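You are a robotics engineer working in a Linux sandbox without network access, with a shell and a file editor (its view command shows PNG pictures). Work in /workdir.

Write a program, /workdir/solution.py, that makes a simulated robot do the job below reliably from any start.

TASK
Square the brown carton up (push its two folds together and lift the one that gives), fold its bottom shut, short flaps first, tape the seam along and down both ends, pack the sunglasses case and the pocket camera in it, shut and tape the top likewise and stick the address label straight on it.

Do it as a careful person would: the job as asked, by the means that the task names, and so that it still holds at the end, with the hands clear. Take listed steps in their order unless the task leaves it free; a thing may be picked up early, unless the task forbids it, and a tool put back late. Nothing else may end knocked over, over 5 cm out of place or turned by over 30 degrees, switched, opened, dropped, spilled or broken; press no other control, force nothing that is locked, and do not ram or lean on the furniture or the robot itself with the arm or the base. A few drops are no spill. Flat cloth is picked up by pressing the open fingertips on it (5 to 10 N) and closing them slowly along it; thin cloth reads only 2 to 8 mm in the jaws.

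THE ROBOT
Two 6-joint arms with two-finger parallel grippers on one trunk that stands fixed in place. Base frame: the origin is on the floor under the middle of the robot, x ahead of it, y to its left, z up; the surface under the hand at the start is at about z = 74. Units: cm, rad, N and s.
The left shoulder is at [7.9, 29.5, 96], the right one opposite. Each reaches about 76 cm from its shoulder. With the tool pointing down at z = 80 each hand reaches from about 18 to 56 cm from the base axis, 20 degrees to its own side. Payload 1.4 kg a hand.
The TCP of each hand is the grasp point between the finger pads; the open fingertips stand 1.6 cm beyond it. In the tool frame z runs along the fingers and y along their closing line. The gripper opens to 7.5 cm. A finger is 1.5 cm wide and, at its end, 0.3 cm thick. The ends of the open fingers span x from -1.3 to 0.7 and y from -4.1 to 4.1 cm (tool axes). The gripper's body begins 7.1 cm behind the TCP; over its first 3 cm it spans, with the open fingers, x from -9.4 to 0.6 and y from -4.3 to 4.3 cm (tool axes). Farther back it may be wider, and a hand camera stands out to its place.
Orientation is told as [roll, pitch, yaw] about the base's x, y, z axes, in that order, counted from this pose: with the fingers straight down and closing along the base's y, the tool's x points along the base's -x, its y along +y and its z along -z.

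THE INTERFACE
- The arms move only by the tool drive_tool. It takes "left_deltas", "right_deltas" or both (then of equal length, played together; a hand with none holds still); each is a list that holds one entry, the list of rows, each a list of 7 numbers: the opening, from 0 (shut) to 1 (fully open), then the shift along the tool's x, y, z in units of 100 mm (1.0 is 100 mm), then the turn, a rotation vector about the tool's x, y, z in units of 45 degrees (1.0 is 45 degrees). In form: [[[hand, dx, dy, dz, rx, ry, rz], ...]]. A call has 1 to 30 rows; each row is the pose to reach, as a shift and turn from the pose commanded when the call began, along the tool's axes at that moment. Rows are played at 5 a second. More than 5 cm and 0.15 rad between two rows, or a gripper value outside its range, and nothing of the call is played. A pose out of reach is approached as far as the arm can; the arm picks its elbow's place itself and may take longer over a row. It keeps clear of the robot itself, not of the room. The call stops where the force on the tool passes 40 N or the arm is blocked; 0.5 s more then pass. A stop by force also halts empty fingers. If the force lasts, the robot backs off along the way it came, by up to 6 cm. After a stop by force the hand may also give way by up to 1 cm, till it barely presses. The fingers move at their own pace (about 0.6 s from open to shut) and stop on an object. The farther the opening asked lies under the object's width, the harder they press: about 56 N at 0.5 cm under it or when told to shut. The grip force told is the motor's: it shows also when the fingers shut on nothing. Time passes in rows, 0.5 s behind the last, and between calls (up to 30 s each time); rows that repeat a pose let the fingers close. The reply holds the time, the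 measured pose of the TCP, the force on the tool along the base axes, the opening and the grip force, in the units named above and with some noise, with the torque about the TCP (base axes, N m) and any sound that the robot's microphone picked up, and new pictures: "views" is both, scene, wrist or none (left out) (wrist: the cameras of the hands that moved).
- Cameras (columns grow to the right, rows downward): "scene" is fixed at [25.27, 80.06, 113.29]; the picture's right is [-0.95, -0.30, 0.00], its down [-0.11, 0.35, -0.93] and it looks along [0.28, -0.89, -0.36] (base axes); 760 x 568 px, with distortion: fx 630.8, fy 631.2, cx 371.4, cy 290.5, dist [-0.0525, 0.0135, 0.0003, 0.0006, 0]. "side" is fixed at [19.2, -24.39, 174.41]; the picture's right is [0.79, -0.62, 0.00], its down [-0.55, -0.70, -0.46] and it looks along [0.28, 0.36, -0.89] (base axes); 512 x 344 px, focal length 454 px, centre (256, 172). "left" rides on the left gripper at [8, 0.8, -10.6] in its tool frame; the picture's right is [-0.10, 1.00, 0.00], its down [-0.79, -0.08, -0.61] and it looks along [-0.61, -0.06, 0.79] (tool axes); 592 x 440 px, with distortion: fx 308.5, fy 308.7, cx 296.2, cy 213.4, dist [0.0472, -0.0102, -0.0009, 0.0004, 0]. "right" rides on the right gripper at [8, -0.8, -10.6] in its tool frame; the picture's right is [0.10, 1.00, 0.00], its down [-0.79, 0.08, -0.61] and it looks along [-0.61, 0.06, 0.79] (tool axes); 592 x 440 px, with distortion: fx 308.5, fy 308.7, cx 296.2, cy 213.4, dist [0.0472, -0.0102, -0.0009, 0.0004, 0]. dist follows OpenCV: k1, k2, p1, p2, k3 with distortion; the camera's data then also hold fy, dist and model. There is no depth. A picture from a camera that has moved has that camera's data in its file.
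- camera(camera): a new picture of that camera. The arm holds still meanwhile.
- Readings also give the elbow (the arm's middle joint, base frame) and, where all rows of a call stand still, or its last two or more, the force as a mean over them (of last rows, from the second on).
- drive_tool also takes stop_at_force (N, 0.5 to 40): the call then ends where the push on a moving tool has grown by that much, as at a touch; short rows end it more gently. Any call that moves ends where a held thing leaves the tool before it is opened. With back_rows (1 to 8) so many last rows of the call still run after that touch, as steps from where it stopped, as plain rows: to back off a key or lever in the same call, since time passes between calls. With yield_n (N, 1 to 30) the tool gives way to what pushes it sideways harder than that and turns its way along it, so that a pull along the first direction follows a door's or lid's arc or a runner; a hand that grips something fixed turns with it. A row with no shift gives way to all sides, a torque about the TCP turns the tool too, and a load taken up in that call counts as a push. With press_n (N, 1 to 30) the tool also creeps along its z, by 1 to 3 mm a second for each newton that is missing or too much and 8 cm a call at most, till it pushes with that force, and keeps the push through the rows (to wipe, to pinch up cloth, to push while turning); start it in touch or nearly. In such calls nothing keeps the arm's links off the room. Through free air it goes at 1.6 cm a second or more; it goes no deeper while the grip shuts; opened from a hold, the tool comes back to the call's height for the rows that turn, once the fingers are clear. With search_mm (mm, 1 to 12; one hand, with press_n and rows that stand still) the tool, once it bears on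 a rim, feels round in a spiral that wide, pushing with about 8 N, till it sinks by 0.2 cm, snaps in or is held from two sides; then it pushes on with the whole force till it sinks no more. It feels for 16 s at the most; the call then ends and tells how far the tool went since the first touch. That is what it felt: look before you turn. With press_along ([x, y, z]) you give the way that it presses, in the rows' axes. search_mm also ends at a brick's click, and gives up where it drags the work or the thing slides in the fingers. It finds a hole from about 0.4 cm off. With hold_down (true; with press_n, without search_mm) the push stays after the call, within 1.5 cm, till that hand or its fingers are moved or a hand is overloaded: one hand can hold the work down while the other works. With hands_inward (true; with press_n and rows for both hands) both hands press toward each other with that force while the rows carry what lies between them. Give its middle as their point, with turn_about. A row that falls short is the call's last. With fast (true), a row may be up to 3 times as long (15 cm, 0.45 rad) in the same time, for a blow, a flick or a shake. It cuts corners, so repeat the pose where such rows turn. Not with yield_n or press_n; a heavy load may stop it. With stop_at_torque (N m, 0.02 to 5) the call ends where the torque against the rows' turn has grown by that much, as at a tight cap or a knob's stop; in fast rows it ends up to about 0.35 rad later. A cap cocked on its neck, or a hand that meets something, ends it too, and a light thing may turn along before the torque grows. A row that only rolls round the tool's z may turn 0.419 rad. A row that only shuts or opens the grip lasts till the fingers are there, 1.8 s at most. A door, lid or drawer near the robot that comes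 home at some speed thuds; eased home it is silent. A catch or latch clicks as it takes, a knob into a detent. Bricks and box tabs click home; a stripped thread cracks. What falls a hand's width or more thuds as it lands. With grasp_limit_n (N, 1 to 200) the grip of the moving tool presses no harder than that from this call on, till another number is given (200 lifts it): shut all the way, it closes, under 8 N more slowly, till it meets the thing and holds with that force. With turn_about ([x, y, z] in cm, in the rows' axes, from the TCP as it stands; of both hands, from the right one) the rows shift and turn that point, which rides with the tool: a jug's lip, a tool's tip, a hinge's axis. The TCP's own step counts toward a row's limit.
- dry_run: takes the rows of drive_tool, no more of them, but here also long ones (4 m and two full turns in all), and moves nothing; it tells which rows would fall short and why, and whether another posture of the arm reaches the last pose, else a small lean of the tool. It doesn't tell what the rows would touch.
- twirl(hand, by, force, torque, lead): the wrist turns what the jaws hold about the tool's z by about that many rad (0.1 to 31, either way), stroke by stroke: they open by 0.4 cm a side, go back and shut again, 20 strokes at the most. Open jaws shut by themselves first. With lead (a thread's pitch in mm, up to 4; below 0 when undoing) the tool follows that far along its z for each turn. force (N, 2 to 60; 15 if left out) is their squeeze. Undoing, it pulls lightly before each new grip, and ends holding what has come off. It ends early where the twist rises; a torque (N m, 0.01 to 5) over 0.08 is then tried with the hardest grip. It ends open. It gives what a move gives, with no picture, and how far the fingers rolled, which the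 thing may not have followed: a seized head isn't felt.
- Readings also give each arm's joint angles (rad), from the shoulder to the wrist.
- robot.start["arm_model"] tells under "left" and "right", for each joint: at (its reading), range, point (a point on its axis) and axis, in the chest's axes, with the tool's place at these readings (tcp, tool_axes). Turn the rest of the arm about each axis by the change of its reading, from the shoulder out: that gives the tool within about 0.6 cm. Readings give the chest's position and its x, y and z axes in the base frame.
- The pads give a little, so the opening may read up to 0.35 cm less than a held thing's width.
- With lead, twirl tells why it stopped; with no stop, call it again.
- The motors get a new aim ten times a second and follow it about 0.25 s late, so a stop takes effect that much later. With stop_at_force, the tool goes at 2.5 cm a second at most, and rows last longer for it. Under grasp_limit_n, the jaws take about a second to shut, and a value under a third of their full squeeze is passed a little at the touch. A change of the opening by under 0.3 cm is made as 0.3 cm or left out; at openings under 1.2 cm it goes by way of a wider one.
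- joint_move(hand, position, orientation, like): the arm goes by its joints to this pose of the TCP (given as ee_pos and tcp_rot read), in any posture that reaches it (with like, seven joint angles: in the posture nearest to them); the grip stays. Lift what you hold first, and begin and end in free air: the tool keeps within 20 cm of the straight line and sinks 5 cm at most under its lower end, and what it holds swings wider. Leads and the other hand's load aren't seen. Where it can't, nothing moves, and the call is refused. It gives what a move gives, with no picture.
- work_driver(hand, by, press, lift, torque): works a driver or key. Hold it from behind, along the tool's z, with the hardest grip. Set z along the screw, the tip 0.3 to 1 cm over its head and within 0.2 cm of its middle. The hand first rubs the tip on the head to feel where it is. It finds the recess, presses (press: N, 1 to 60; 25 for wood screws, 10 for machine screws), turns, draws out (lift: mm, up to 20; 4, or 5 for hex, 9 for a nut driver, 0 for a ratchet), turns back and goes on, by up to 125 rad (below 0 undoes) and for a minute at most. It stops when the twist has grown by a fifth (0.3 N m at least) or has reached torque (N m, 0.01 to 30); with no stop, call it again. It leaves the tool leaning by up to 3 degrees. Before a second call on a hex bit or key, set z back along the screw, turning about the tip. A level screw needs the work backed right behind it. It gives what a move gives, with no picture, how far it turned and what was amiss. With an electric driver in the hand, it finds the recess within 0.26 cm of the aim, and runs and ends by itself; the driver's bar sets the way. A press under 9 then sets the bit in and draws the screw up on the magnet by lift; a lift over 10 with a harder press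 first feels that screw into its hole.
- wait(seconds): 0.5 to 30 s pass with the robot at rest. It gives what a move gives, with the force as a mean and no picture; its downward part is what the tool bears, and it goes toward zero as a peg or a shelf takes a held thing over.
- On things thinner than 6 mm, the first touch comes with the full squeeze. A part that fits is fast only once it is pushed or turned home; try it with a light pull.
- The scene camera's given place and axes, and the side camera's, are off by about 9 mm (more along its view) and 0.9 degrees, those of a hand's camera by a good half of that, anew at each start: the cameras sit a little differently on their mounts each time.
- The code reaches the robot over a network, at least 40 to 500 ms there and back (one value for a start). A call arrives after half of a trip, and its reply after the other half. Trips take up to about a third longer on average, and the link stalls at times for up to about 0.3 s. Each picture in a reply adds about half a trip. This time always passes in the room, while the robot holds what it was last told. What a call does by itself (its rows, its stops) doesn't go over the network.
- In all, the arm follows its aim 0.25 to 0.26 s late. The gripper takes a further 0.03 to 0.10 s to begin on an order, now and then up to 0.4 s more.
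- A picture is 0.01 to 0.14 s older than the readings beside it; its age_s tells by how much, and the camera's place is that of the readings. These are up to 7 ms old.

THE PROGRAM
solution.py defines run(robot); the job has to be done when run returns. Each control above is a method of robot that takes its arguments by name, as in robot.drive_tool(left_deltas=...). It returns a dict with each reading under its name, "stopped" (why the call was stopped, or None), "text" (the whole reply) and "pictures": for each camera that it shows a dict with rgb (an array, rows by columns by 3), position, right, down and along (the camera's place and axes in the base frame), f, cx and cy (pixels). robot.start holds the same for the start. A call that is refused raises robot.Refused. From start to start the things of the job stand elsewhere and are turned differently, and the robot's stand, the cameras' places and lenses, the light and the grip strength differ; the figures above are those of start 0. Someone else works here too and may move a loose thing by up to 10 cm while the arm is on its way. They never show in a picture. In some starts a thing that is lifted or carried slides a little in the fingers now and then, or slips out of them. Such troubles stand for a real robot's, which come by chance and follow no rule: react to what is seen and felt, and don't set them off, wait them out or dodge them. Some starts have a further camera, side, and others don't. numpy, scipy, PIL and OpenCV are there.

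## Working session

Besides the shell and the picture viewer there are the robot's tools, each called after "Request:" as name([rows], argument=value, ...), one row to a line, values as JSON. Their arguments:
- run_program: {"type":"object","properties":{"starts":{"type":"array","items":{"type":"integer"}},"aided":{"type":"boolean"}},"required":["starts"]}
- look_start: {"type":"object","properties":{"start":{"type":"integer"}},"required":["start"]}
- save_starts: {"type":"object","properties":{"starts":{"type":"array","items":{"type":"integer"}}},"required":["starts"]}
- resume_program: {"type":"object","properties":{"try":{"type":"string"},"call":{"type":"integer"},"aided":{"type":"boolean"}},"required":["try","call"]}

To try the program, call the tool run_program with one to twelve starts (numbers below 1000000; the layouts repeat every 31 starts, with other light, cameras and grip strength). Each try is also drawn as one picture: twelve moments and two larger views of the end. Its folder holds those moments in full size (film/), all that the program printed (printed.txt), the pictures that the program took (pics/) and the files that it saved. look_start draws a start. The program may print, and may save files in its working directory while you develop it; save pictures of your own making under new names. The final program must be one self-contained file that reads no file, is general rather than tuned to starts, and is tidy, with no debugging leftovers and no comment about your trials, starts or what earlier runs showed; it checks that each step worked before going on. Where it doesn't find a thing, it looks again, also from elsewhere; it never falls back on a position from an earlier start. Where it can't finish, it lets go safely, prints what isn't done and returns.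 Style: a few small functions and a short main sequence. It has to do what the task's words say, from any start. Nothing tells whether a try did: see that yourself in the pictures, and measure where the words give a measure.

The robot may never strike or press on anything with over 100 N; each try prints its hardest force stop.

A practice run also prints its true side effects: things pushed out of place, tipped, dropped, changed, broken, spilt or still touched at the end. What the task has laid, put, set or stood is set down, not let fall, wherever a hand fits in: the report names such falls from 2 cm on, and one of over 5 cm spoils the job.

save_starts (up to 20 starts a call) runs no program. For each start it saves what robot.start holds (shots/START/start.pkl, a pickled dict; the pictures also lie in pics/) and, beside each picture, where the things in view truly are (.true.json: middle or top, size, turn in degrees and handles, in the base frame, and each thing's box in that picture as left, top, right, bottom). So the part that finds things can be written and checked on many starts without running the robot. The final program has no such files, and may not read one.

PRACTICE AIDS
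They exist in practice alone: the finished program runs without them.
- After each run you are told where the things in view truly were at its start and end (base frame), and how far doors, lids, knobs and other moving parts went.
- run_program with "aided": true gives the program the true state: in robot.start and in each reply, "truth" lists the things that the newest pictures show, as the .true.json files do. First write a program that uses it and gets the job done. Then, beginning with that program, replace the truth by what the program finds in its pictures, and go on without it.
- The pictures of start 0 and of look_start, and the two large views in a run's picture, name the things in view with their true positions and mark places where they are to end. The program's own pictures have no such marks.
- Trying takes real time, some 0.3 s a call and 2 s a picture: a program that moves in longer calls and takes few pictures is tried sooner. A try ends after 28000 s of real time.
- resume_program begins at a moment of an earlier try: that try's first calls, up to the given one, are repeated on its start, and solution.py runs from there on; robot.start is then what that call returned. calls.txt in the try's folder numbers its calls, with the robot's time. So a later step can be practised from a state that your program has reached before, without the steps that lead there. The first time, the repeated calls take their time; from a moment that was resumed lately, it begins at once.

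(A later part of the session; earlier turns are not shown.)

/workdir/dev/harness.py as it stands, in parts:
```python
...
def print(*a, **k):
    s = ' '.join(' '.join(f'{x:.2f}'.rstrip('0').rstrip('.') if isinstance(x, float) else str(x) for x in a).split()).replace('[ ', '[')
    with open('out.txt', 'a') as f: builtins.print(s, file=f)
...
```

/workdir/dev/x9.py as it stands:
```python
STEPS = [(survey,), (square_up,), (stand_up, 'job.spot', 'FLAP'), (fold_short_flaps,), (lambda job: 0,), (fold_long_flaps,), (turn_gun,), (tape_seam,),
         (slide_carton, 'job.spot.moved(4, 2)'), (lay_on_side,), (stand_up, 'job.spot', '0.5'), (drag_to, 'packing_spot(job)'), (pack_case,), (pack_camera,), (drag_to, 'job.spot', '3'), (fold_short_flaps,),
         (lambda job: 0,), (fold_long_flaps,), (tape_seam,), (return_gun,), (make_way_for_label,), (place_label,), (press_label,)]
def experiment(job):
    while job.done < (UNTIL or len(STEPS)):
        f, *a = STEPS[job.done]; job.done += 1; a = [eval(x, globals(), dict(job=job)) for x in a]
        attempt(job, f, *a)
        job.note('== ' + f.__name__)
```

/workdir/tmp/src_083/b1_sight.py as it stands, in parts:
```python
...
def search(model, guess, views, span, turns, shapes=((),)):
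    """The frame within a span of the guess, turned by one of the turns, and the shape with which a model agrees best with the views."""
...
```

```bash
cd /workdir; ls runs/090_start149 runs/090_start149/film; ls runs/090_start149/pics | wc -l; ls runs/090_start149/pics | tail -120 | grep png | tr '\n' ' '; echo; sed -n 1,3p runs/090_start149/calls.txt | cut -c1-250; grep -n camera runs/090_start149/calls.txt | tail -60 | cut -c1-40 | tr '\n' ';'; sed -n 80,330p src/c_steps.py
```

```text
runs/090_start149:
calls.txt
film
film.png
pics
printed.txt
solution.py

runs/090_start149/film:
00_0s.png
01_46s.png
02_106s.png
03_193s.png
04_324s.png
05_534s.png
06_781s.png
07_963s.png
08_1214s.png
09_1572s.png
10_1937s.png
11_2294s.png
364
473_left.png 474_right.png 477_right.png 482_left.png 483_right.png 496_left.png 497_right.png 513_left.png 514_right.png 527_left.png 528_right.png 541_left.png 542_right.png 545_right.png 549_right.png 574_left.png 575_right.png 585_left.png 586_right.png 589_right.png 593_right.png 619_left.png 620_right.png 632_left.png 633_right.png 649_left.png 650_right.png 664_left.png 665_right.png 689_left.png 690_right.png 702_left.png 703_right.png 719_left.png 720_right.png 735_left.png 736_right.png 794_left.png 795_right.png 799_right.png 803_left.png 804_right.png 807_left.png 811_left.png 822_right.png 855_right.png 907_left.png 908_right.png 911_right.png 916_left.png 920_left.png 936_left.png 939_left.png 940_right.png 953_left.png 954_right.png 957_right.png 960_left.png 961_right.png 974_right.png 
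1 1.5 s drive_tool
2 4.7 s drive_tool
3 6.2 s wait
955:955 1810.0 s camera;958:958 1814.9 s camera;959:959 1815.5 s camera;962:962 1820.2 s camera;965:965 1825.6 s camera;968:968 1831.0 s camera;971:971 1835.7 s camera;974:974 1841.2 s camera;977:977 1846.6 s camera;1007:1007 1900.1 s camera;1008:1008 1900.7 s camera;1010:1010 1903.1 s camera;1011:1011 1903.8 s camera;1014:1014 1908.5 s camera;1017:1017 1912.3 s camera;1020:1020 1917.6 s camera;1023:1023 1921.9 s camera;1026:1026 1926.7 s camera;1029:1029 1930.7 s camera;1059:1059 1982.8 s camera;1060:1060 1983.4 s camera;1062:1062 1985.6 s camera;1063:1063 1986.2 s camera;1066:1066 1990.8 s camera;1069:1069 1996.2 s camera;1072:1072 2001.6 s camera;1075:1075 2006.3 s camera;1078:1078 2011.7 s camera;1081:1081 2017.1 s camera;1112:1112 2071.5 s camera;1113:1113 2072.2 s camera;1116:1116 2076.9 s camera;1119:1119 2081.9 s camera;1120:1120 2082.5 s camera;1123:1123 2087.1 s camera;1126:1126 2090.9 s camera;1129:1129 2096.3 s camera;1132:1132 2100.7 s camera;1135:1135 2105.3 s camera;1138:1138 2109.3 s camera;1168:1168 2162.2 s camera;1169:1169 2162.8 s camera;1171:1171 2165.1 s camera;1172:1172 2165.7 s camera;1175:1175 2170.4 s camera;1178:1178 2175.8 s camera;1181:1181 2181.0 s camera;1184:1184 2185.9 s camera;1187:1187 2191.4 s camera;1190:1190 2196.8 s camera;1220:1220 2249.0 s camera;1221:1221 2249.5 s camera;1223:1223 2251.9 s camera;1224:1224 2252.6 s camera;1227:1227 2257.1 s camera;1230:1230 2262.8 s camera;1233:1233 2268.0 s camera;1236:1236 2272.8 s camera;1239:1239 2278.3 s camera;1242:1242 2283.8 s camera;    return 13.3 * vec(0, 1 - cosd(angle), max(0, sind(angle) - 0.035))


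def fold_ways(job, flat, higher=0.0):
    """Places on the two folds for the hands, and how easily they get there, clear of what stands beside the carton."""
    def ease(hand, way):
        high = way.shifted(flat.R @ fold_path(60)) if hand.side < 0 else way
        return hand.ease([way.shifted(0.9 * hand.side * flat.R[:, 1]), high], job.blocks())
    postures = {job.rig.left: ((19, 10), (14, 10), (19, 0)), job.rig.right: ((19, 10), (19, 0))}
    ways = {hand: easiest([(fold_way(hand, flat, 0, lean, out, higher=higher),) for lean, out in options], functools.partial(ease, hand))[0]
            for hand, options in postures.items()}
    return ways, min(itertools.starmap(ease, ways.items()))


def make_room(job):
    """Slide the flat carton, if need be, to where both hands get at its folds."""
    flat = job.carton

    def ease(place):
        return min(fold_ways(job, place)[1], job.room_around(place.moved(y=-SHORT / 2), (HIGH / 2 + FLAP, (LONG + SHORT) / 2)) / 0.6,
                   (place.p[0] - job.edge - 6 - 17 * abs(sind(place.yaw))) / 2, (25 - abs(place.yaw)) / 10)

    def pressing(hand, x, out):
        return [fold_way(hand, place, x, 19, out, 5).shifted(0.7 * Z) for place in (flat, goal)]
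    shifts = sorted(itertools.product(range(-14, 5, 2), range(-7, 8), (0, 0.5, 1)), key=lambda shift: norm(shift * vec(1, 1, flat.yaw / 4)))
    goal, = easiest([(level(*flat.p + vec(dx, dy, 0), flat.yaw * (1 - share)),) for dx, dy, share in shifts], ease)
    job.note("room", ease(flat), ease(goal), goal.p - flat.p, goal.yaw - flat.yaw)
    if ease(goal) < ease(flat) + 0.4:
        return
    paths = {hand: easiest([(pressing(hand, x, out),) for x in (0, -3) for out in (10, 0, 20, 30)], hand.ease)[0] for hand in job.rig.hands}
    approach(job, {hand: start.shifted(2.5 * Z) for hand, (start, _) in paths.items()}, 92)
    for k in (0, 1, 1):
        job.rig.move({hand: path[k].pushing(-5 * Z) for hand, path in paths.items()}, step=0.7, hold=2, steer=0.8 * k)
    job.rig.move({hand: end.shifted(2.5 * Z) for hand, (_, end) in paths.items()}, step=1.5)
    withdraw(job, *job.rig.hands)
    job.carton = goal
    job.find_lying([2])


def meet_folds(job, higher):
    """Come down beside the folds and slide in against them. Tells the ways there, unless a finger has landed on something."""
    rig, tube = job.rig, job.carton
    across, ways = tube.R[:, 1], fold_ways(job, tube, higher)[0]
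    approach(job, {hand: way.shifted(1.1 * hand.side * across + 2.5 * Z) for hand, way in ways.items()}, 92)
    for gap, inward in ((1.1, 0), (0, 4)):
        rig.move({hand: way.shifted(gap * hand.side * across).pushing(-4 * Z - inward * hand.side * across) for hand, way in ways.items()}, step=0.5, hold=2)
        job.note("meet")
    apart = norm(rig.left.p - rig.right.p) - norm(ways[rig.left].p - ways[rig.right].p)
    if abs(apart) < 1.5 and all(hand.p[2] < way.p[2] + 0.55 for hand, way in ways.items()):
        for hand, way in ways.items():
            hand.touches_at(way.p[2])
        return [way._replace(p=hand.p) for hand, way in ways.items()]


def open_fold(job, low, fold, force):
    """Push the folds together and lift the right one. If it does not give, lower it again. Tells whether the finger slid off."""
    rig, left, right = job.rig, job.rig.left, job.rig.right

    def push(angle, newtons):
        """Tells how much nearer the fingertips are than on the flat carton."""
        top = fold.shifted(job.carton.R @ fold_path(angle))
        line = newtons * unit(top.p - low.p)
        rig.move({left: low.pushing(line * (1, 1, 0) - 4 * Z), right: top.pushing(-line)}, step=0.7, hold=1)
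        job.note("push", angle, newtons, norm(low.p - fold.p) - norm(left.p - right.p))
        return norm(low.p - fold.p) - norm(left.p - right.p)
    for angle, newtons, least, most in [(0, 9, -1, 2.5), (10, 14, -1, 3), (10, force, -1, 4), (20, force, -1, 4), (28, 19, -1, 4), (40, 11, 1.5, 4), (52, 7, 2, 7)]:
        nearer = push(angle, newtons)
        if nearer < least and not MOCK:
            push(10, 3)
        if not least < nearer < most and not MOCK:
            break
    right.back_off(-(0.5 + 0.5 * (right.p[2] - TABLE)) * job.carton.R[:, 1])
    job.note("let go")
    return nearer >= most


def foot_way(job, tube, lean):
    """The left fingertips at the foot of the left wall, leaning away from it, and how easily they get there."""
    def ease(way):
        return job.rig.left.ease([way, way.shifted(lean / 25 * tube.R[:, 1])], job.blocks())
    way, = easiest([(Way(tube.at(0, LONG / 2 + 0.4, 0.4), tube.R @ turn(Y, -out) @ turn(X, -lean) @ DOWN, 0),) for out in (10, 0, 20)], ease)
    return way, ease(way)


def corner_way(tube, angle, spread=4.5):
    """The right jaws astride the opened carton's upper right edge."""
    lean = np.interp(angle, (20, 60), (19, 31))
    corner = vec(0, -LONG / 2 - BOARD - SHORT * cosd(angle), 2 * BOARD + SHORT * sind(angle))
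    lower_tip = corner + spread * sind(lean) * vec(0, np.tan(np.radians(min(lean, 90 - angle))), -1)
    return Way(tube.at(*lower_tip + spread / 2 * turn(X, lean) @ Y), tube.R @ turn(Y, -12) @ turn(X, lean) @ DOWN, spread)


def crease_walls(job):
    """Slide the opened carton away from the tape gun and bend its walls past square, so that they spring back to it."""
    rig, left, right, tube = job.rig, job.rig.left, job.rig.right, job.carton
    across, sliding_at = tube.R[:, 1], max(55, job.opened + 8)

    def ease(slide):
        return min(foot_way(job, tube.moved(y=-slide), 48)[1], right.ease([corner_way(tube.moved(y=-slide), angle) for angle in (90, 110, 135)]))

    def squeeze(angle, slide, lean):
        foot, corner = foot_way(job, tube.moved(y=-slide), lean)[0], corner_way(tube.moved(y=-slide), angle)
        diagonal = tube.R @ vec(0, LONG + SHORT * cosd(angle), -SHORT * sind(angle))
        push = diagonal * min(5 + 3 * (angle - job.opened), 50) / (LONG * SHORT * sind(angle))
        return {left: foot.shifted(-0.15 * (angle < 40) * Z).pushing(-push * (1, 1, 0)), right: corner.pushing(push)}
    slide, = easiest([(slide,) for slide in range(13)], ease)
    lean = 19 if slide else 48
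    start = {hand: way.pushing(ZERO).shifted(1.5 * hand.side * across) for hand, way in squeeze(job.opened, 0, lean).items()}
    approach(job, {hand: way.shifted(3 * Z) for hand, way in start.items()}, 96)
    rig.move({left: start[left], right: start[right].shifted(0.5 * Z)}, step=1)
    steps = [(angle, 0, lean) for angle in np.arange(job.opened, sliding_at, 10)]
    steps += [(sliding_at, slide * k / 3, 6) for k in range(4) if slide]    # upright, the fingertips do not dig into the table
    for step in steps + [(angle, slide, 48) for angle in np.linspace(sliding_at, 104, 6)]:
        rig.settle(squeeze(*step), within=0.8, tries=2, firmly=True, step=1)
        job.note("crease", *step)
        expect(left.p[2] < TABLE + 1.4 and norm(right.miss(firmly=True)) < 4 or MOCK, "the fingers slid off the carton's edges")
    job.carton, left.bias, right.bias = tube.moved(y=-slide), ZERO, ZERO
    right.move(right.way.pushing(2 * across - 12 * Z), hold=1)
    job.note("steep")
    left.move(above(left, foot_way(job, job.carton, 25)[0].shifted(10 * across), TABLE + 15))
    job.note("left gone")
    right.move(*(corner_way(job.carton, angle).pushing(-10 * Z) for angle in (120, 135)), step=0.7)
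    rig.call("wait", seconds=20)
    job.note("pressed")
    right.move(*(corner_way(job.carton, angle).pushing(-force * Z) for angle, force in ((115, 3), (95, 0))), step=1)
    job.note("released")


def square_up(job):
    angles, higher = (2, 14, 28, 42, 58, 74, 90), 0.0
    job.find_lying(angles)
    for force in (23, 25, 27, 29, 30, 30):
        if job.opened > 8:
            crease_walls(job)
        else:
            make_room(job)
            if ways := meet_folds(job, higher):
                higher += -0.1 if open_fold(job, *ways, force) else 0.06
        job.rig.move({hand: hand.way.pushing(ZERO).shifted(4 * Z + hand.side * job.carton.R[:, 1]) for hand in job.rig.hands}, step=1)
        withdraw(job, *job.rig.hands)
        job.opened = 90
        job.find_lying(angles)
        if job.opened > 80:
            return
    raise Trouble("the carton did not open")


def flap_grip(spot, lean, along=0.0, tilt=90.0):
    """The far long flap of an upright carton (tilt 90), or the upper one of a lying carton (0), in the jaws."""
    R = spot.R @ turn(Y, tilt - 90)
    return Way(spot.p + R @ vec(SHORT / 2 + BOARD / 2, along, HIGH / 2 + FLAP - 3), R @ tool(90, lean))


def stand_up(job, spot, foot):
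    """Take the lying carton by its upper flap and stand it on a spot. foot: its lower end's length."""
    hand, tube = job.rig.right, job.find_lying([job.opened], foot)
    middle = tube.moved(0, -SHORT * cosd(job.opened), SHORT * (sind(job.opened) - 0.5) + BOARD)

    def path(lean, along, first):
        ways = [flap_grip(middle, lean, along, 0)._replace(R=flap_grip(middle, lean, along, first).R)]
        for tilt in np.linspace(first, 90, 5):
            share = (tilt - first) / (90 - first)
            x, y, _ = middle.p + share * (spot.p - middle.p)
            z = TABLE + (HIGH / 2 + foot) * sind(tilt) + (SHORT / 2 + BOARD) * cosd(tilt) + 2 * min(1, 4 * share)
            ways.append(flap_grip(level(x, y, z, tube.yaw + share * (spot.yaw - tube.yaw)), lean, along, tilt))
        ways[1] = ways[1]._replace(p=ways[0].p + 3.5 * Z)
        return [ways[0].shifted(-5 * ways[0].R[:, 2])] + ways
    options = [(lean, along, first) for first in (15, 25, 35) for lean in (40, 30, 50, 60) for along in (0, -3, 3)]
    before, start, lifted, *ways = path(*easiest(options, lambda *option: hand.ease(path(*option))))
    approach(job, {hand: before.jaws(5.5)})
    hand.move(start, step=2, hold=1)
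    job.note("at flap")
    hand.move(start.jaws(1.8), lifted.jaws(0), step=1, hold=3, grasp_limit_n=25)
    job.note("pinched")
    expect(hand.holds(BOARD, 0.25), "the flap is not in the jaws")
    hand.move(*ways, step=2.5, hold=1, steer=0.8)
    job.note("upright")
    hand.move(ways[-1].shifted(-2.3 * Z), step=1, hold=1)
    hand.set_jaws(3)
    hand.move(hand.way.shifted(-5 * hand.way.R[:, 2]))
    withdraw(job, hand)
    job.carton = spot.moved(z=foot + HIGH)
    job.find_upright()


def bend_flap(job, k, angle):
    """Pinch the left, right, far or near flap and bend it in by an angle, which breaks its crease."""
    box, end = job.find_upright(), (1, -1, -1, 1)[k]
    frame, half = (box, LONG / 2) if k < 2 else (box.turned(90), SHORT / 2)

    def way(bent, reach, lean, out):
        return Way(frame.at(0, end * half) + frame.R @ turn(X, end * bent) @ vec(-1.5, 0, reach), frame.R @ turn(X, end * lean) @ tool(0, out))

    def path(out):
        bends = [(bent, 4.5, bent) for bent in (*np.linspace(27, angle, 4), angle - 27)]
        return [way(*place, out) for place in ((0, 10, 22), (0, 4.5, 15), (12, 4.5, 15), *bends, (angle - 29, 11, angle - 29))]
    options = [(hand, out) for out in (28, 20, 36, 10) for hand in job.rig.hands[::-end if k < 2 else -1]]
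    hand, out = easiest(options, lambda hand, out: hand.ease(path(out), job.blocks()))
    over, down, pinch, *bend, back, free = path(out)
    approach(job, {hand: over.jaws(4.5)})
    hand.move(down, step=2, hold=1)
    hand.move(pinch.jaws(0), hold=3, grasp_limit_n=20)
    job.note("pinched", hand.name, out, hand.ease(path(out), job.blocks()))
    expect(hand.holds(0.5, 0.4), "the flap is not in the jaws")
    hand.move(*bend, hold=1)
    job.note("bent")
    hand.move(back)
    hand.set_jaws(3)
    hand.move(free)
    withdraw(job, hand)
    job.flaps[k] = angle - 34


def on_flap(hinge, inward, angle, reach, force, gap=0.6):
    """The point on the outer face of a flap that is folded by an angle, and a push against it there."""
    along, outward = cosd(angle) * Z + sind(angle) * inward, sind(angle) * Z - cosd(angle) * inward
    return hinge + reach * along + gap * outward, -force * outward


def fold_short_flaps(job):
    """Bend them in between the long flaps, which keeps the carton square, and press them down till they stay."""
    job.find_upright()
    for k in (0, 1):
        if job.flaps[k] < 15:
            bend_flap(job, k, 62)
    rig, box = job.rig, job.find_upright()

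    def ways(angle, reach, force, gap=0.6, lean=None):
        plans = {}
        for hand in rig.hands:
            p, push = on_flap(box.at(0, hand.side * LONG / 2), -hand.side * box.R[:, 1], angle, reach, force, gap)
            plans[hand] = Way(p, box.R @ tool(-90 * hand.side, lean or 48 - angle / 10), 4.5, push)
        return plans
    approach(job, ways(10, 5.5, 0, 3.5))
    for angle in range(20, 131, 10):
        rig.move(ways(angle, np.interp(angle, (40, 100), (5.5, 4.8)), np.interp(angle, (25, 60, 130), (0, 2.5, 3.5))), step=1, steer=0.5, firmly=True)
        job.note("flaps")
    rig.move(ways(140, 4.8, 6), step=1)
    rig.call("wait", seconds=30)
    job.note("pressed")
    for plans in (ways(100, 4.8, 0, lean=34), ways(45, 4.8, 0, 2, 34), ways(10, 9, 0, 2, 34)):
        rig.move(plans, step=1.5)
    withdraw(job, *rig.hands)
    job.flaps[:2] = 86
    job.find_upright()
    expect(job.flaps[:2].min() > 70, "the short flaps did not stay down")


def drag_to(job, spot, near_enough=1.5):
    """Slide the open carton to a spot by one of its long flaps."""
    hand, box = job.rig.right, job.find_upright()
```

```bash
cd /workdir && sed -n 330,470p src/c_steps.py; cat > dev/pm <<'E'
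#!/usr/bin/env python3
# pm run scale cols from to  -> tmp/m.png montage of a run's own pictures
import sys,glob,re,cv2,numpy as np
run=sorted(glob.glob(f'/workdir/runs/{sys.argv[1]}*'))[-1]; sc=float(sys.argv[2]); cols=int(sys.argv[3])
fs=sorted(glob.glob(run+'/pics/*.png'),key=lambda f:int(re.search(r'/(\d+)_[a-z]+\.png',f)[1]))
sel=[]
for a in sys.argv[4:]:
    lo,hi=(a.split('-')*2)[:2] if '-' in a else (a,a)
    sel+=[f for f in fs if int(lo)<=int(re.search(r'/(\d+)_[a-z]+\.png',f)[1])<=int(hi)]
ims=[]
for f in sel:
    im=cv2.resize(cv2.imread(f),(int(592*sc),int(440*sc)),interpolation=cv2.INTER_AREA); cv2.putText(im,f.split('/')[-1][:-4],(3,14),0,0.5,(0,0,255),2); ims.append(im)
while len(ims)%cols: ims.append(0*ims[0])
cv2.imwrite('/workdir/tmp/m.png',np.vstack([np.hstack(ims[i:i+cols]) for i in range(0,len(ims),cols)])); print(len(sel))
E
chmod +x dev/pm; dev/pm 090_start149 0.66 4 907-961; sed -n 895,960p runs/090_start149/calls.txt | awk '{printf "%s:%s:%s ", $1,$2,substr($4,1,1)}'
```

```text
    hand, box = job.rig.right, job.find_upright()
    goal = spot.moved(z=box.p[2] - TABLE)
    if box.near(goal, near_enough, 7):
        return

    def path(back, lean):
        start, end = (flap_grip(frame.moved(-back, 0, -HIGH / 2), lean, -2) for frame in (box, goal))
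        return [start.shifted(5 * Z), start, end.shifted(0.2 * Z), end.shifted(5 * Z)]
    options = itertools.product((0, SHORT + BOARD), (35, 45, 55, 25, 15))
    over, start, end, free = path(*easiest(options, lambda *option: hand.ease(path(*option))))
    approach(job, {hand: over.jaws(5)})
    hand.move(start, step=2, hold=1)
    hand.set_jaws(0, grasp_limit_n=20)
    expect(hand.holds(0.5, 0.4), "the flap is not in the jaws")
    hand.move(end, step=2, hold=1)
    hand.set_jaws(3.5)
    hand.move(free)
    withdraw(job, hand)
    job.carton = goal
    expect(job.find_upright().near(goal, 3, 10), "the carton did not get to its place")


def seam_gapes(view, box):
    """Whether the carton's dark inside shows between the long flaps."""
    light = sample(view.light, view.project(np.array([box.at(x, y) for x in np.arange(-3.5, 3.6, 0.25) for y in np.arange(-2, 6.1, 0.5)])))
    return np.mean(light < np.percentile(light, 70) - 1) > 0.07


def look_along_seam(job):
    """From the seam's line, the right hand sees best where it runs and how the long flaps stand. Tells the view."""
    hand, box = job.rig.right, job.carton
    reach_over(job, {hand: above(hand, Way(box.at(0, -12, 16), box.R @ tool(90, 30), WIDE), 0)})
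    view, = take_views(job.rig, [hand])
    angles, slack = ((5, 52), CARTON_SLACK) if seam_gapes(view, box) else ((90,), (4, 1, 1, 1, 1))
    shapes = [(0, 88, 88, *pair) for pair in itertools.product(angles, repeat=2)]
    box, shape, share = locate(carton_parts, box, [view], 4, (-8, -4, 0, 4, 8), shapes, slack)
    job.seen("seam", box, shape, share, [view], carton_parts)
    expect(share > 0.45, "the carton is not where it stood")
    job.carton, job.flaps[2:] = box, shape[3:]
    return view


def fold_long_flaps(job):
    """Bend each by itself, so that they give alike, and press them down together."""
    drag_to(job, job.tape_spot)
    for k in (2, 3):
        if job.flaps[k] < 36:
            bend_flap(job, k, 43)
    rig, box = job.rig, job.find_upright()
    axes = {rig.left: box.R @ tool(0, 50), rig.right: box.R @ tool(125, 50, -20)}

    def ways(angle, reach, force, gap=0.6):
        plans = {}
        for hand in rig.hands:
            hinge = box.at(-hand.side * SHORT / 2, hand.side * np.interp(angle, (68, 92), (0, 1.5)), BOARD / 2)
            p, push = on_flap(hinge, hand.side * box.R[:, 0], angle, reach, force, gap)
            plans[hand] = Way(p, axes[hand], 0, push)
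        return plans
    approach(job, ways(0, 5.5, 0, 3.5))
    for angle in range(0, 85, 7):
        rig.settle(ways(angle, 5.5, 0.28 * min(angle, 11 + 0.28 * angle)), within=0.3, tries=4, firmly=True, step=1)
        job.note("flaps", angle, rig.left.bias, rig.right.bias)
    rig.move(ways(92, 5.5, 11), step=1)
    rig.call("wait", seconds=30)
    job.note("pressed")
    for plans in (ways(70, 5.5, 2), ways(50, 6, 0, 1), ways(40, 8, 0, 3)):
        rig.move(plans, step=1.5)
    withdraw(job, *rig.hands)
    job.flaps[2:] = 53
    job.find_upright()
    look_along_seam(job)
    withdraw(job, rig.right)
    expect(job.flaps[2:].min() > 36, "the long flaps sprang open again")


def on_short_wall(hand, middle, R, force=0.0, gap=0.0):
    inward = -hand.side * middle.R[:, 1]
    return Way(middle.p - (LONG / 2 + BOARD + gap) * inward, R, 0, force * inward)


def carry_between(job, places, axes, force):
    """Clamp the carton's short walls between two fingertips and take the point midway through the places."""
    rig, gap = job.rig, 0.0

    def held(k, **options):
        return {hand: on_short_wall(hand, places[k], axes[hand][k], **options) for hand in rig.hands}
    approach(job, held(0, gap=2.8))
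    for _ in range(2):
        rig.move(held(0, force=force, gap=gap), step=1, hold=2)
        gap += (norm(rig.left.p - rig.right.p) - norm(rig.left.way.p - rig.right.way.p)) / 2
        job.note("held", gap)
    expect(abs(gap - 0.4) < 1.2, "the carton is not between the fingertips")
    for k in range(1, len(places)):
        rig.move(held(k, force=force, gap=gap), step=1.2, hold=1, steer=0.4)
        job.note("carried")
    rig.move(held(-1, gap=2.8), step=1)
    withdraw(job, *rig.hands)


def slide_carton(job, spot):
    """Slide the shut carton to a spot, between both hands."""
    start = job.find_upright().moved(z=-HIGH / 2)
    places = [level(x, y, start.p[2], yaw) for x, y, yaw in np.linspace((*start.p[:2], start.yaw), (*spot.p[:2], spot.yaw), 5)]

    def ease(hand, R):
        return min(hand.ease([on_short_wall(hand, place, R, gap=gap) for gap in (1.5, 2.8)], [(place, CARTON)]) for place in places[::4])
    axes = {hand: [max((tool(-azimuth * hand.side, lean, roll) for azimuth in (60, 75, 90, 105) for lean in (35, 45, 55) for roll in range(-90, 91, 30)),
                       key=lambda R: ease(hand, R))] * len(places) for hand in job.rig.hands}
    carry_between(job, places, axes, 3)
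    job.carton = places[-1].moved(z=HIGH / 2)
    expect(job.find_upright().near(places[-1], 5, 12), "the carton did not get to its place")


def lay_on_side(job):
    """Lift the carton by its near side, so that it swings over, and lay it down with its open end toward the robot."""
    start, hands = job.find_upright().moved(-4.5, 0, -HIGH / 2 - 1), job.rig.hands
    shares, heights = (0, 0.2, 0.45, 0.75, 1, 1, 1), TABLE + vec(start.p[2] - TABLE, 13.5, 16, 18, 18.5, 14.5, 11.6)

    def plan(dx, dy):
        end = job.spot.at(dx, dy)
        places = [level(*(start.p + share * (end - start.p))[:2], z, (1 - share) * start.yaw) for share, z in zip(shares, heights)]

        def rolled(hand, lean):
            return [turn(Y, 60 * share - lean) @ turn(X, -45 * hand.side) @ DOWN for share in shares]

        def ease(hand, axes):
            return hand.ease([on_short_wall(hand, place, R, gap=2.8) for place, R in zip(places, axes)], job.blocks())
        axes = {hand: easiest([(rolled(hand, lean),) for lean in (50, 60, 40, 68)], lambda axes: ease(hand, axes))[0] for hand in hands}
        return places, axes, min(ease(hand, axes[hand]) for hand in hands)
    places, axes, _ = easiest((plan(dx, dy) for dy in (3, 0, 7, 11) for dx in (7, 4, 1)), lambda places, axes, ease: ease)
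    carry_between(job, places, axes, 7)
    job.carton, job.flaps = level(*(places[-1].p + X)[:2], TABLE, 0), np.zeros(4)
    job.find_lying([90], 0.5)
13
895:1698.2:d 896:1699.8:w 897:1700.1:c 898:1700.7:c 899:1706.4:d 900:1708.3:d 901:1709.5:d 902:1710.8:d 903:1712.7:d 904:1715.6:d 905:1718.7:d 906:1722.0:d 907:1723.2:d 908:1724.5:d 909:1728.4:d 910:1730.0:w 911:1730.4:c 912:1732.0:d 913:1733.8:d 914:1735.2:d 915:1736.7:d 916:1738.2:d 917:1739.7:d 918:1742.0:d 919:1743.7:d 920:1746.1:d 921:1747.6:d 922:1749.6:d 923:1751.4:d 924:1754.7:d 925:1756.0:d 926:1757.9:d 927:1760.6:d 928:1763.7:d 929:1766.0:d 930:1767.2:d 931:1769.7:d 932:1770.9:d 933:1772.5:d 934:1775.2:d 935:1776.5:d 936:1778.0:d 937:1780.5:d 938:1781.8:d 939:1783.3:d 940:1786.0:d 941:1787.4:d 942:1788.9:d 943:1791.4:d 944:1792.7:d 945:1794.2:d 946:1796.9:d 947:1798.1:d 948:1800.3:d 949:1802.8:d 950:1804.3:w 951:1804.7:c 952:1805.2:c 953:1808.1:d 954:1809.6:w 955:1810.0:c 956:1813.1:d 957:1814.6:w 958:1814.9:c 959:1815.5:c 960:1818.2:d 
```

View /workdir/tmp/m.png

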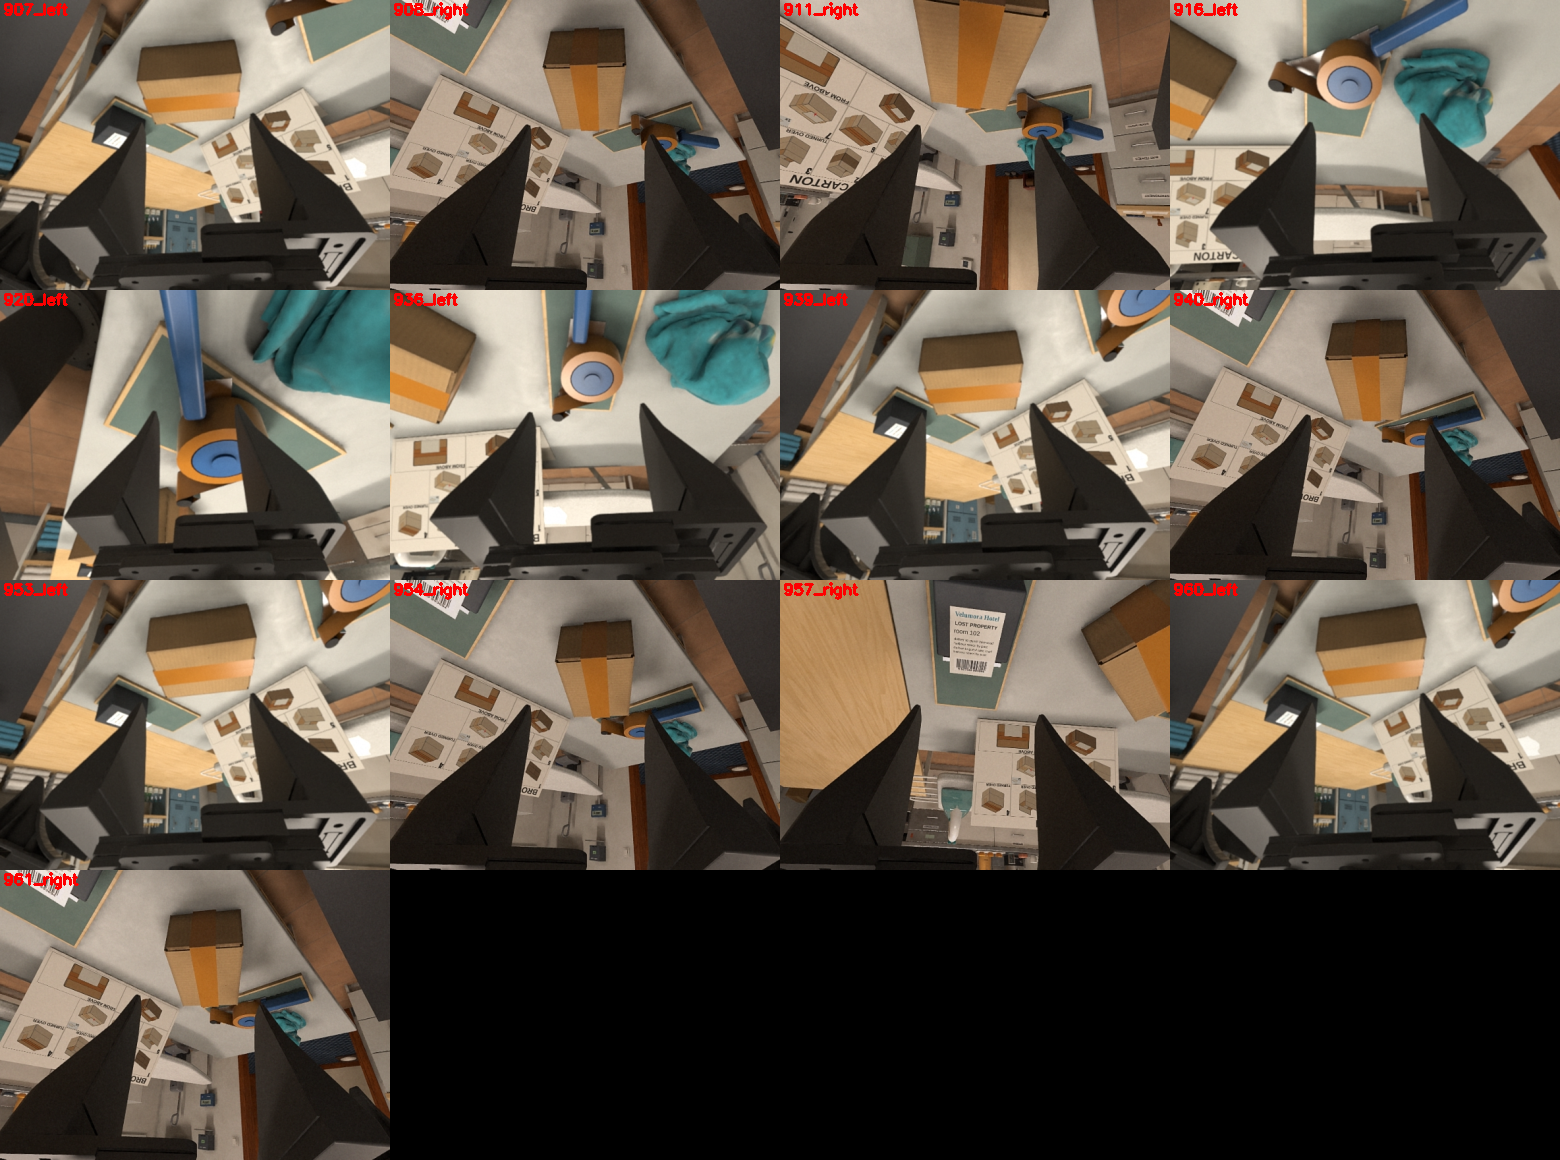

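```bash
cd /workdir && dev/pm 090_start149 0.85 3 974-1016
```

```text
3
```

View /workdir/tmp/m.png

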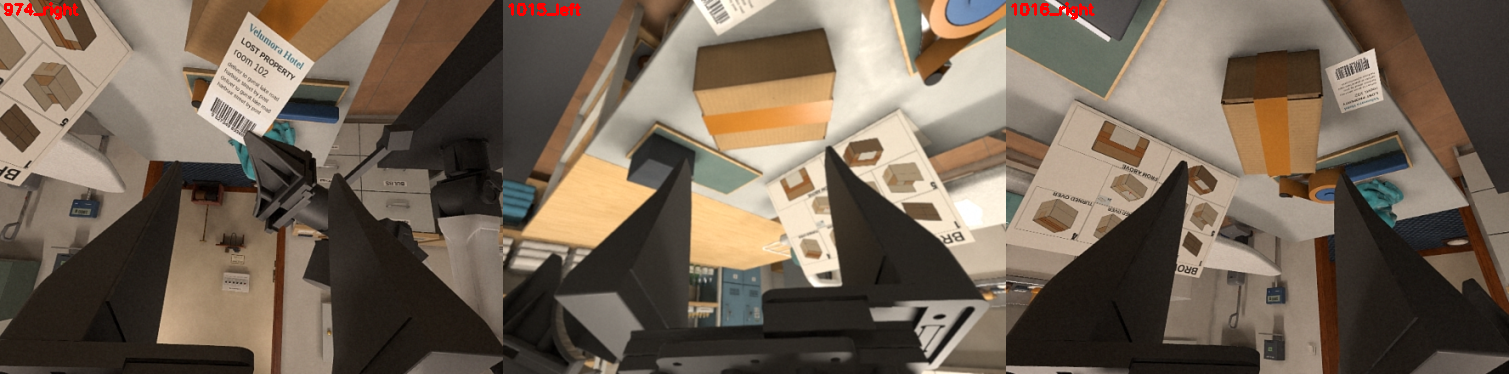

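```bash
cd /workdir && ls runs/090_start150/pics | grep png | sort -n | tr '\n' ' ' | sed 's/.png//g; s/_left/L/g; s/_right/R/g'; echo; ls runs/090_start155/pics | grep png | sort -n | tail -50 | tr '\n' ' ' | sed 's/.png//g; s/_left/L/g; s/_right/R/g'; ls runs/090_start150/film
```

```text
000L 000R 000_scene 000_side 004L 005R 010L 013L 017L 021L 025L 028L 032L 036L 039L 043R 046R 051R 056R 060R 064R 067R 071R 075R 079L 084R 088L 089R 102L 103R 114L 115R 129L 130R 152L 153R 165L 166R 186L 187R 199L 200R 221L 222R 240L 241R 252L 253R 278L 279R 311L 312R 334L 335R 349L 350R 366L 367R 371R 387L 388R 392R 418L 419R 433L 434R 448L 449R 452R 469L 470R 473L 550L 551R 563L 564R 567L 582L 583R 597L 598R 601L 659L 660R 663L 667R 676L 677R 689L 690R 693R 708L 709R 713R 729L 730R 733R 791L 792R 795L 809L 810R 824L 825R 839L 840R 897L 898R 901L 916L 917R 931L 932R 946L 947R 950L 1008L 1009R 1012L 1016R 1030L 1031R 1034L 1049L 1050R 1064L 1065R 
382L 386L 398R 428R 481L 482R 485R 490L 491R 504L 505R 521L 522R 535L 536R 549L 550R 553R 572R 576R 602L 603R 612L 613R 616R 643L 644R 653L 654R 657R 684L 685R 695L 696R 699R 720L 721R 731L 732R 735R 756L 757R 767L 768R 771R 792L 793R 803L 804R 807R 00_0s.png
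01_48s.png
02_103s.png
03_170s.png
04_269s.png
05_417s.png
06_576s.png
07_772s.png
08_953s.png
09_1173s.png
10_1443s.png
11_1742s.png
```

```bash
cd /workdir && dev/pm 090_start150 0.52 5 88 102 114 129 152 165 186 199 221 240 252 278 311 334 349 366 387 418 433 448
```

```text
20
```

View /workdir/tmp/m.png

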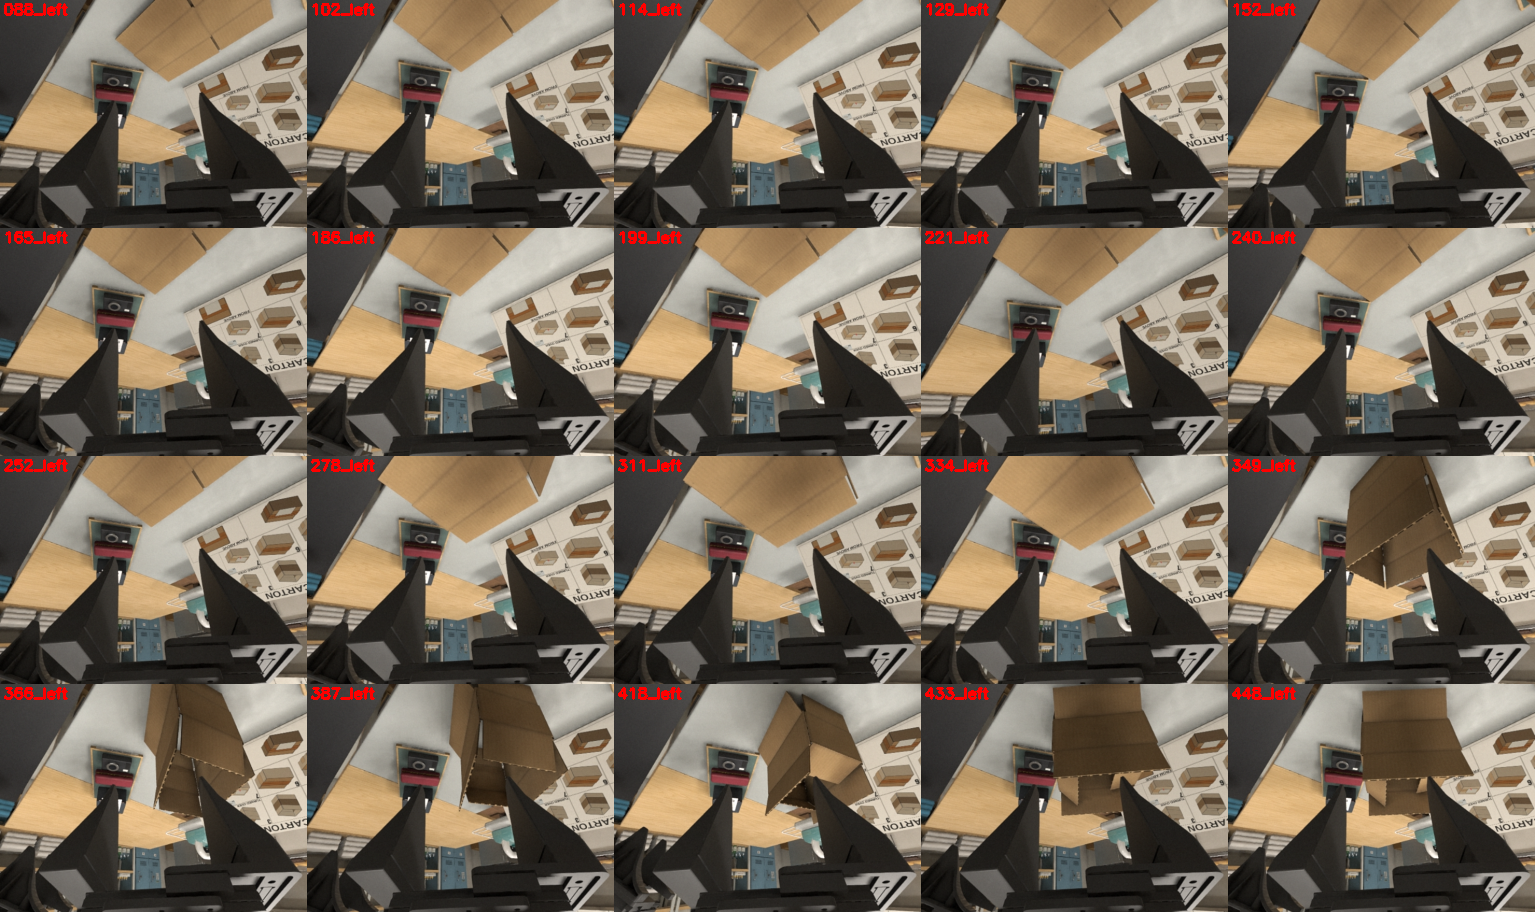

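```bash
cd /workdir && cp solution.py tmp/solution_090.py && dev/mk x9.py
```

```text
(no output)
```

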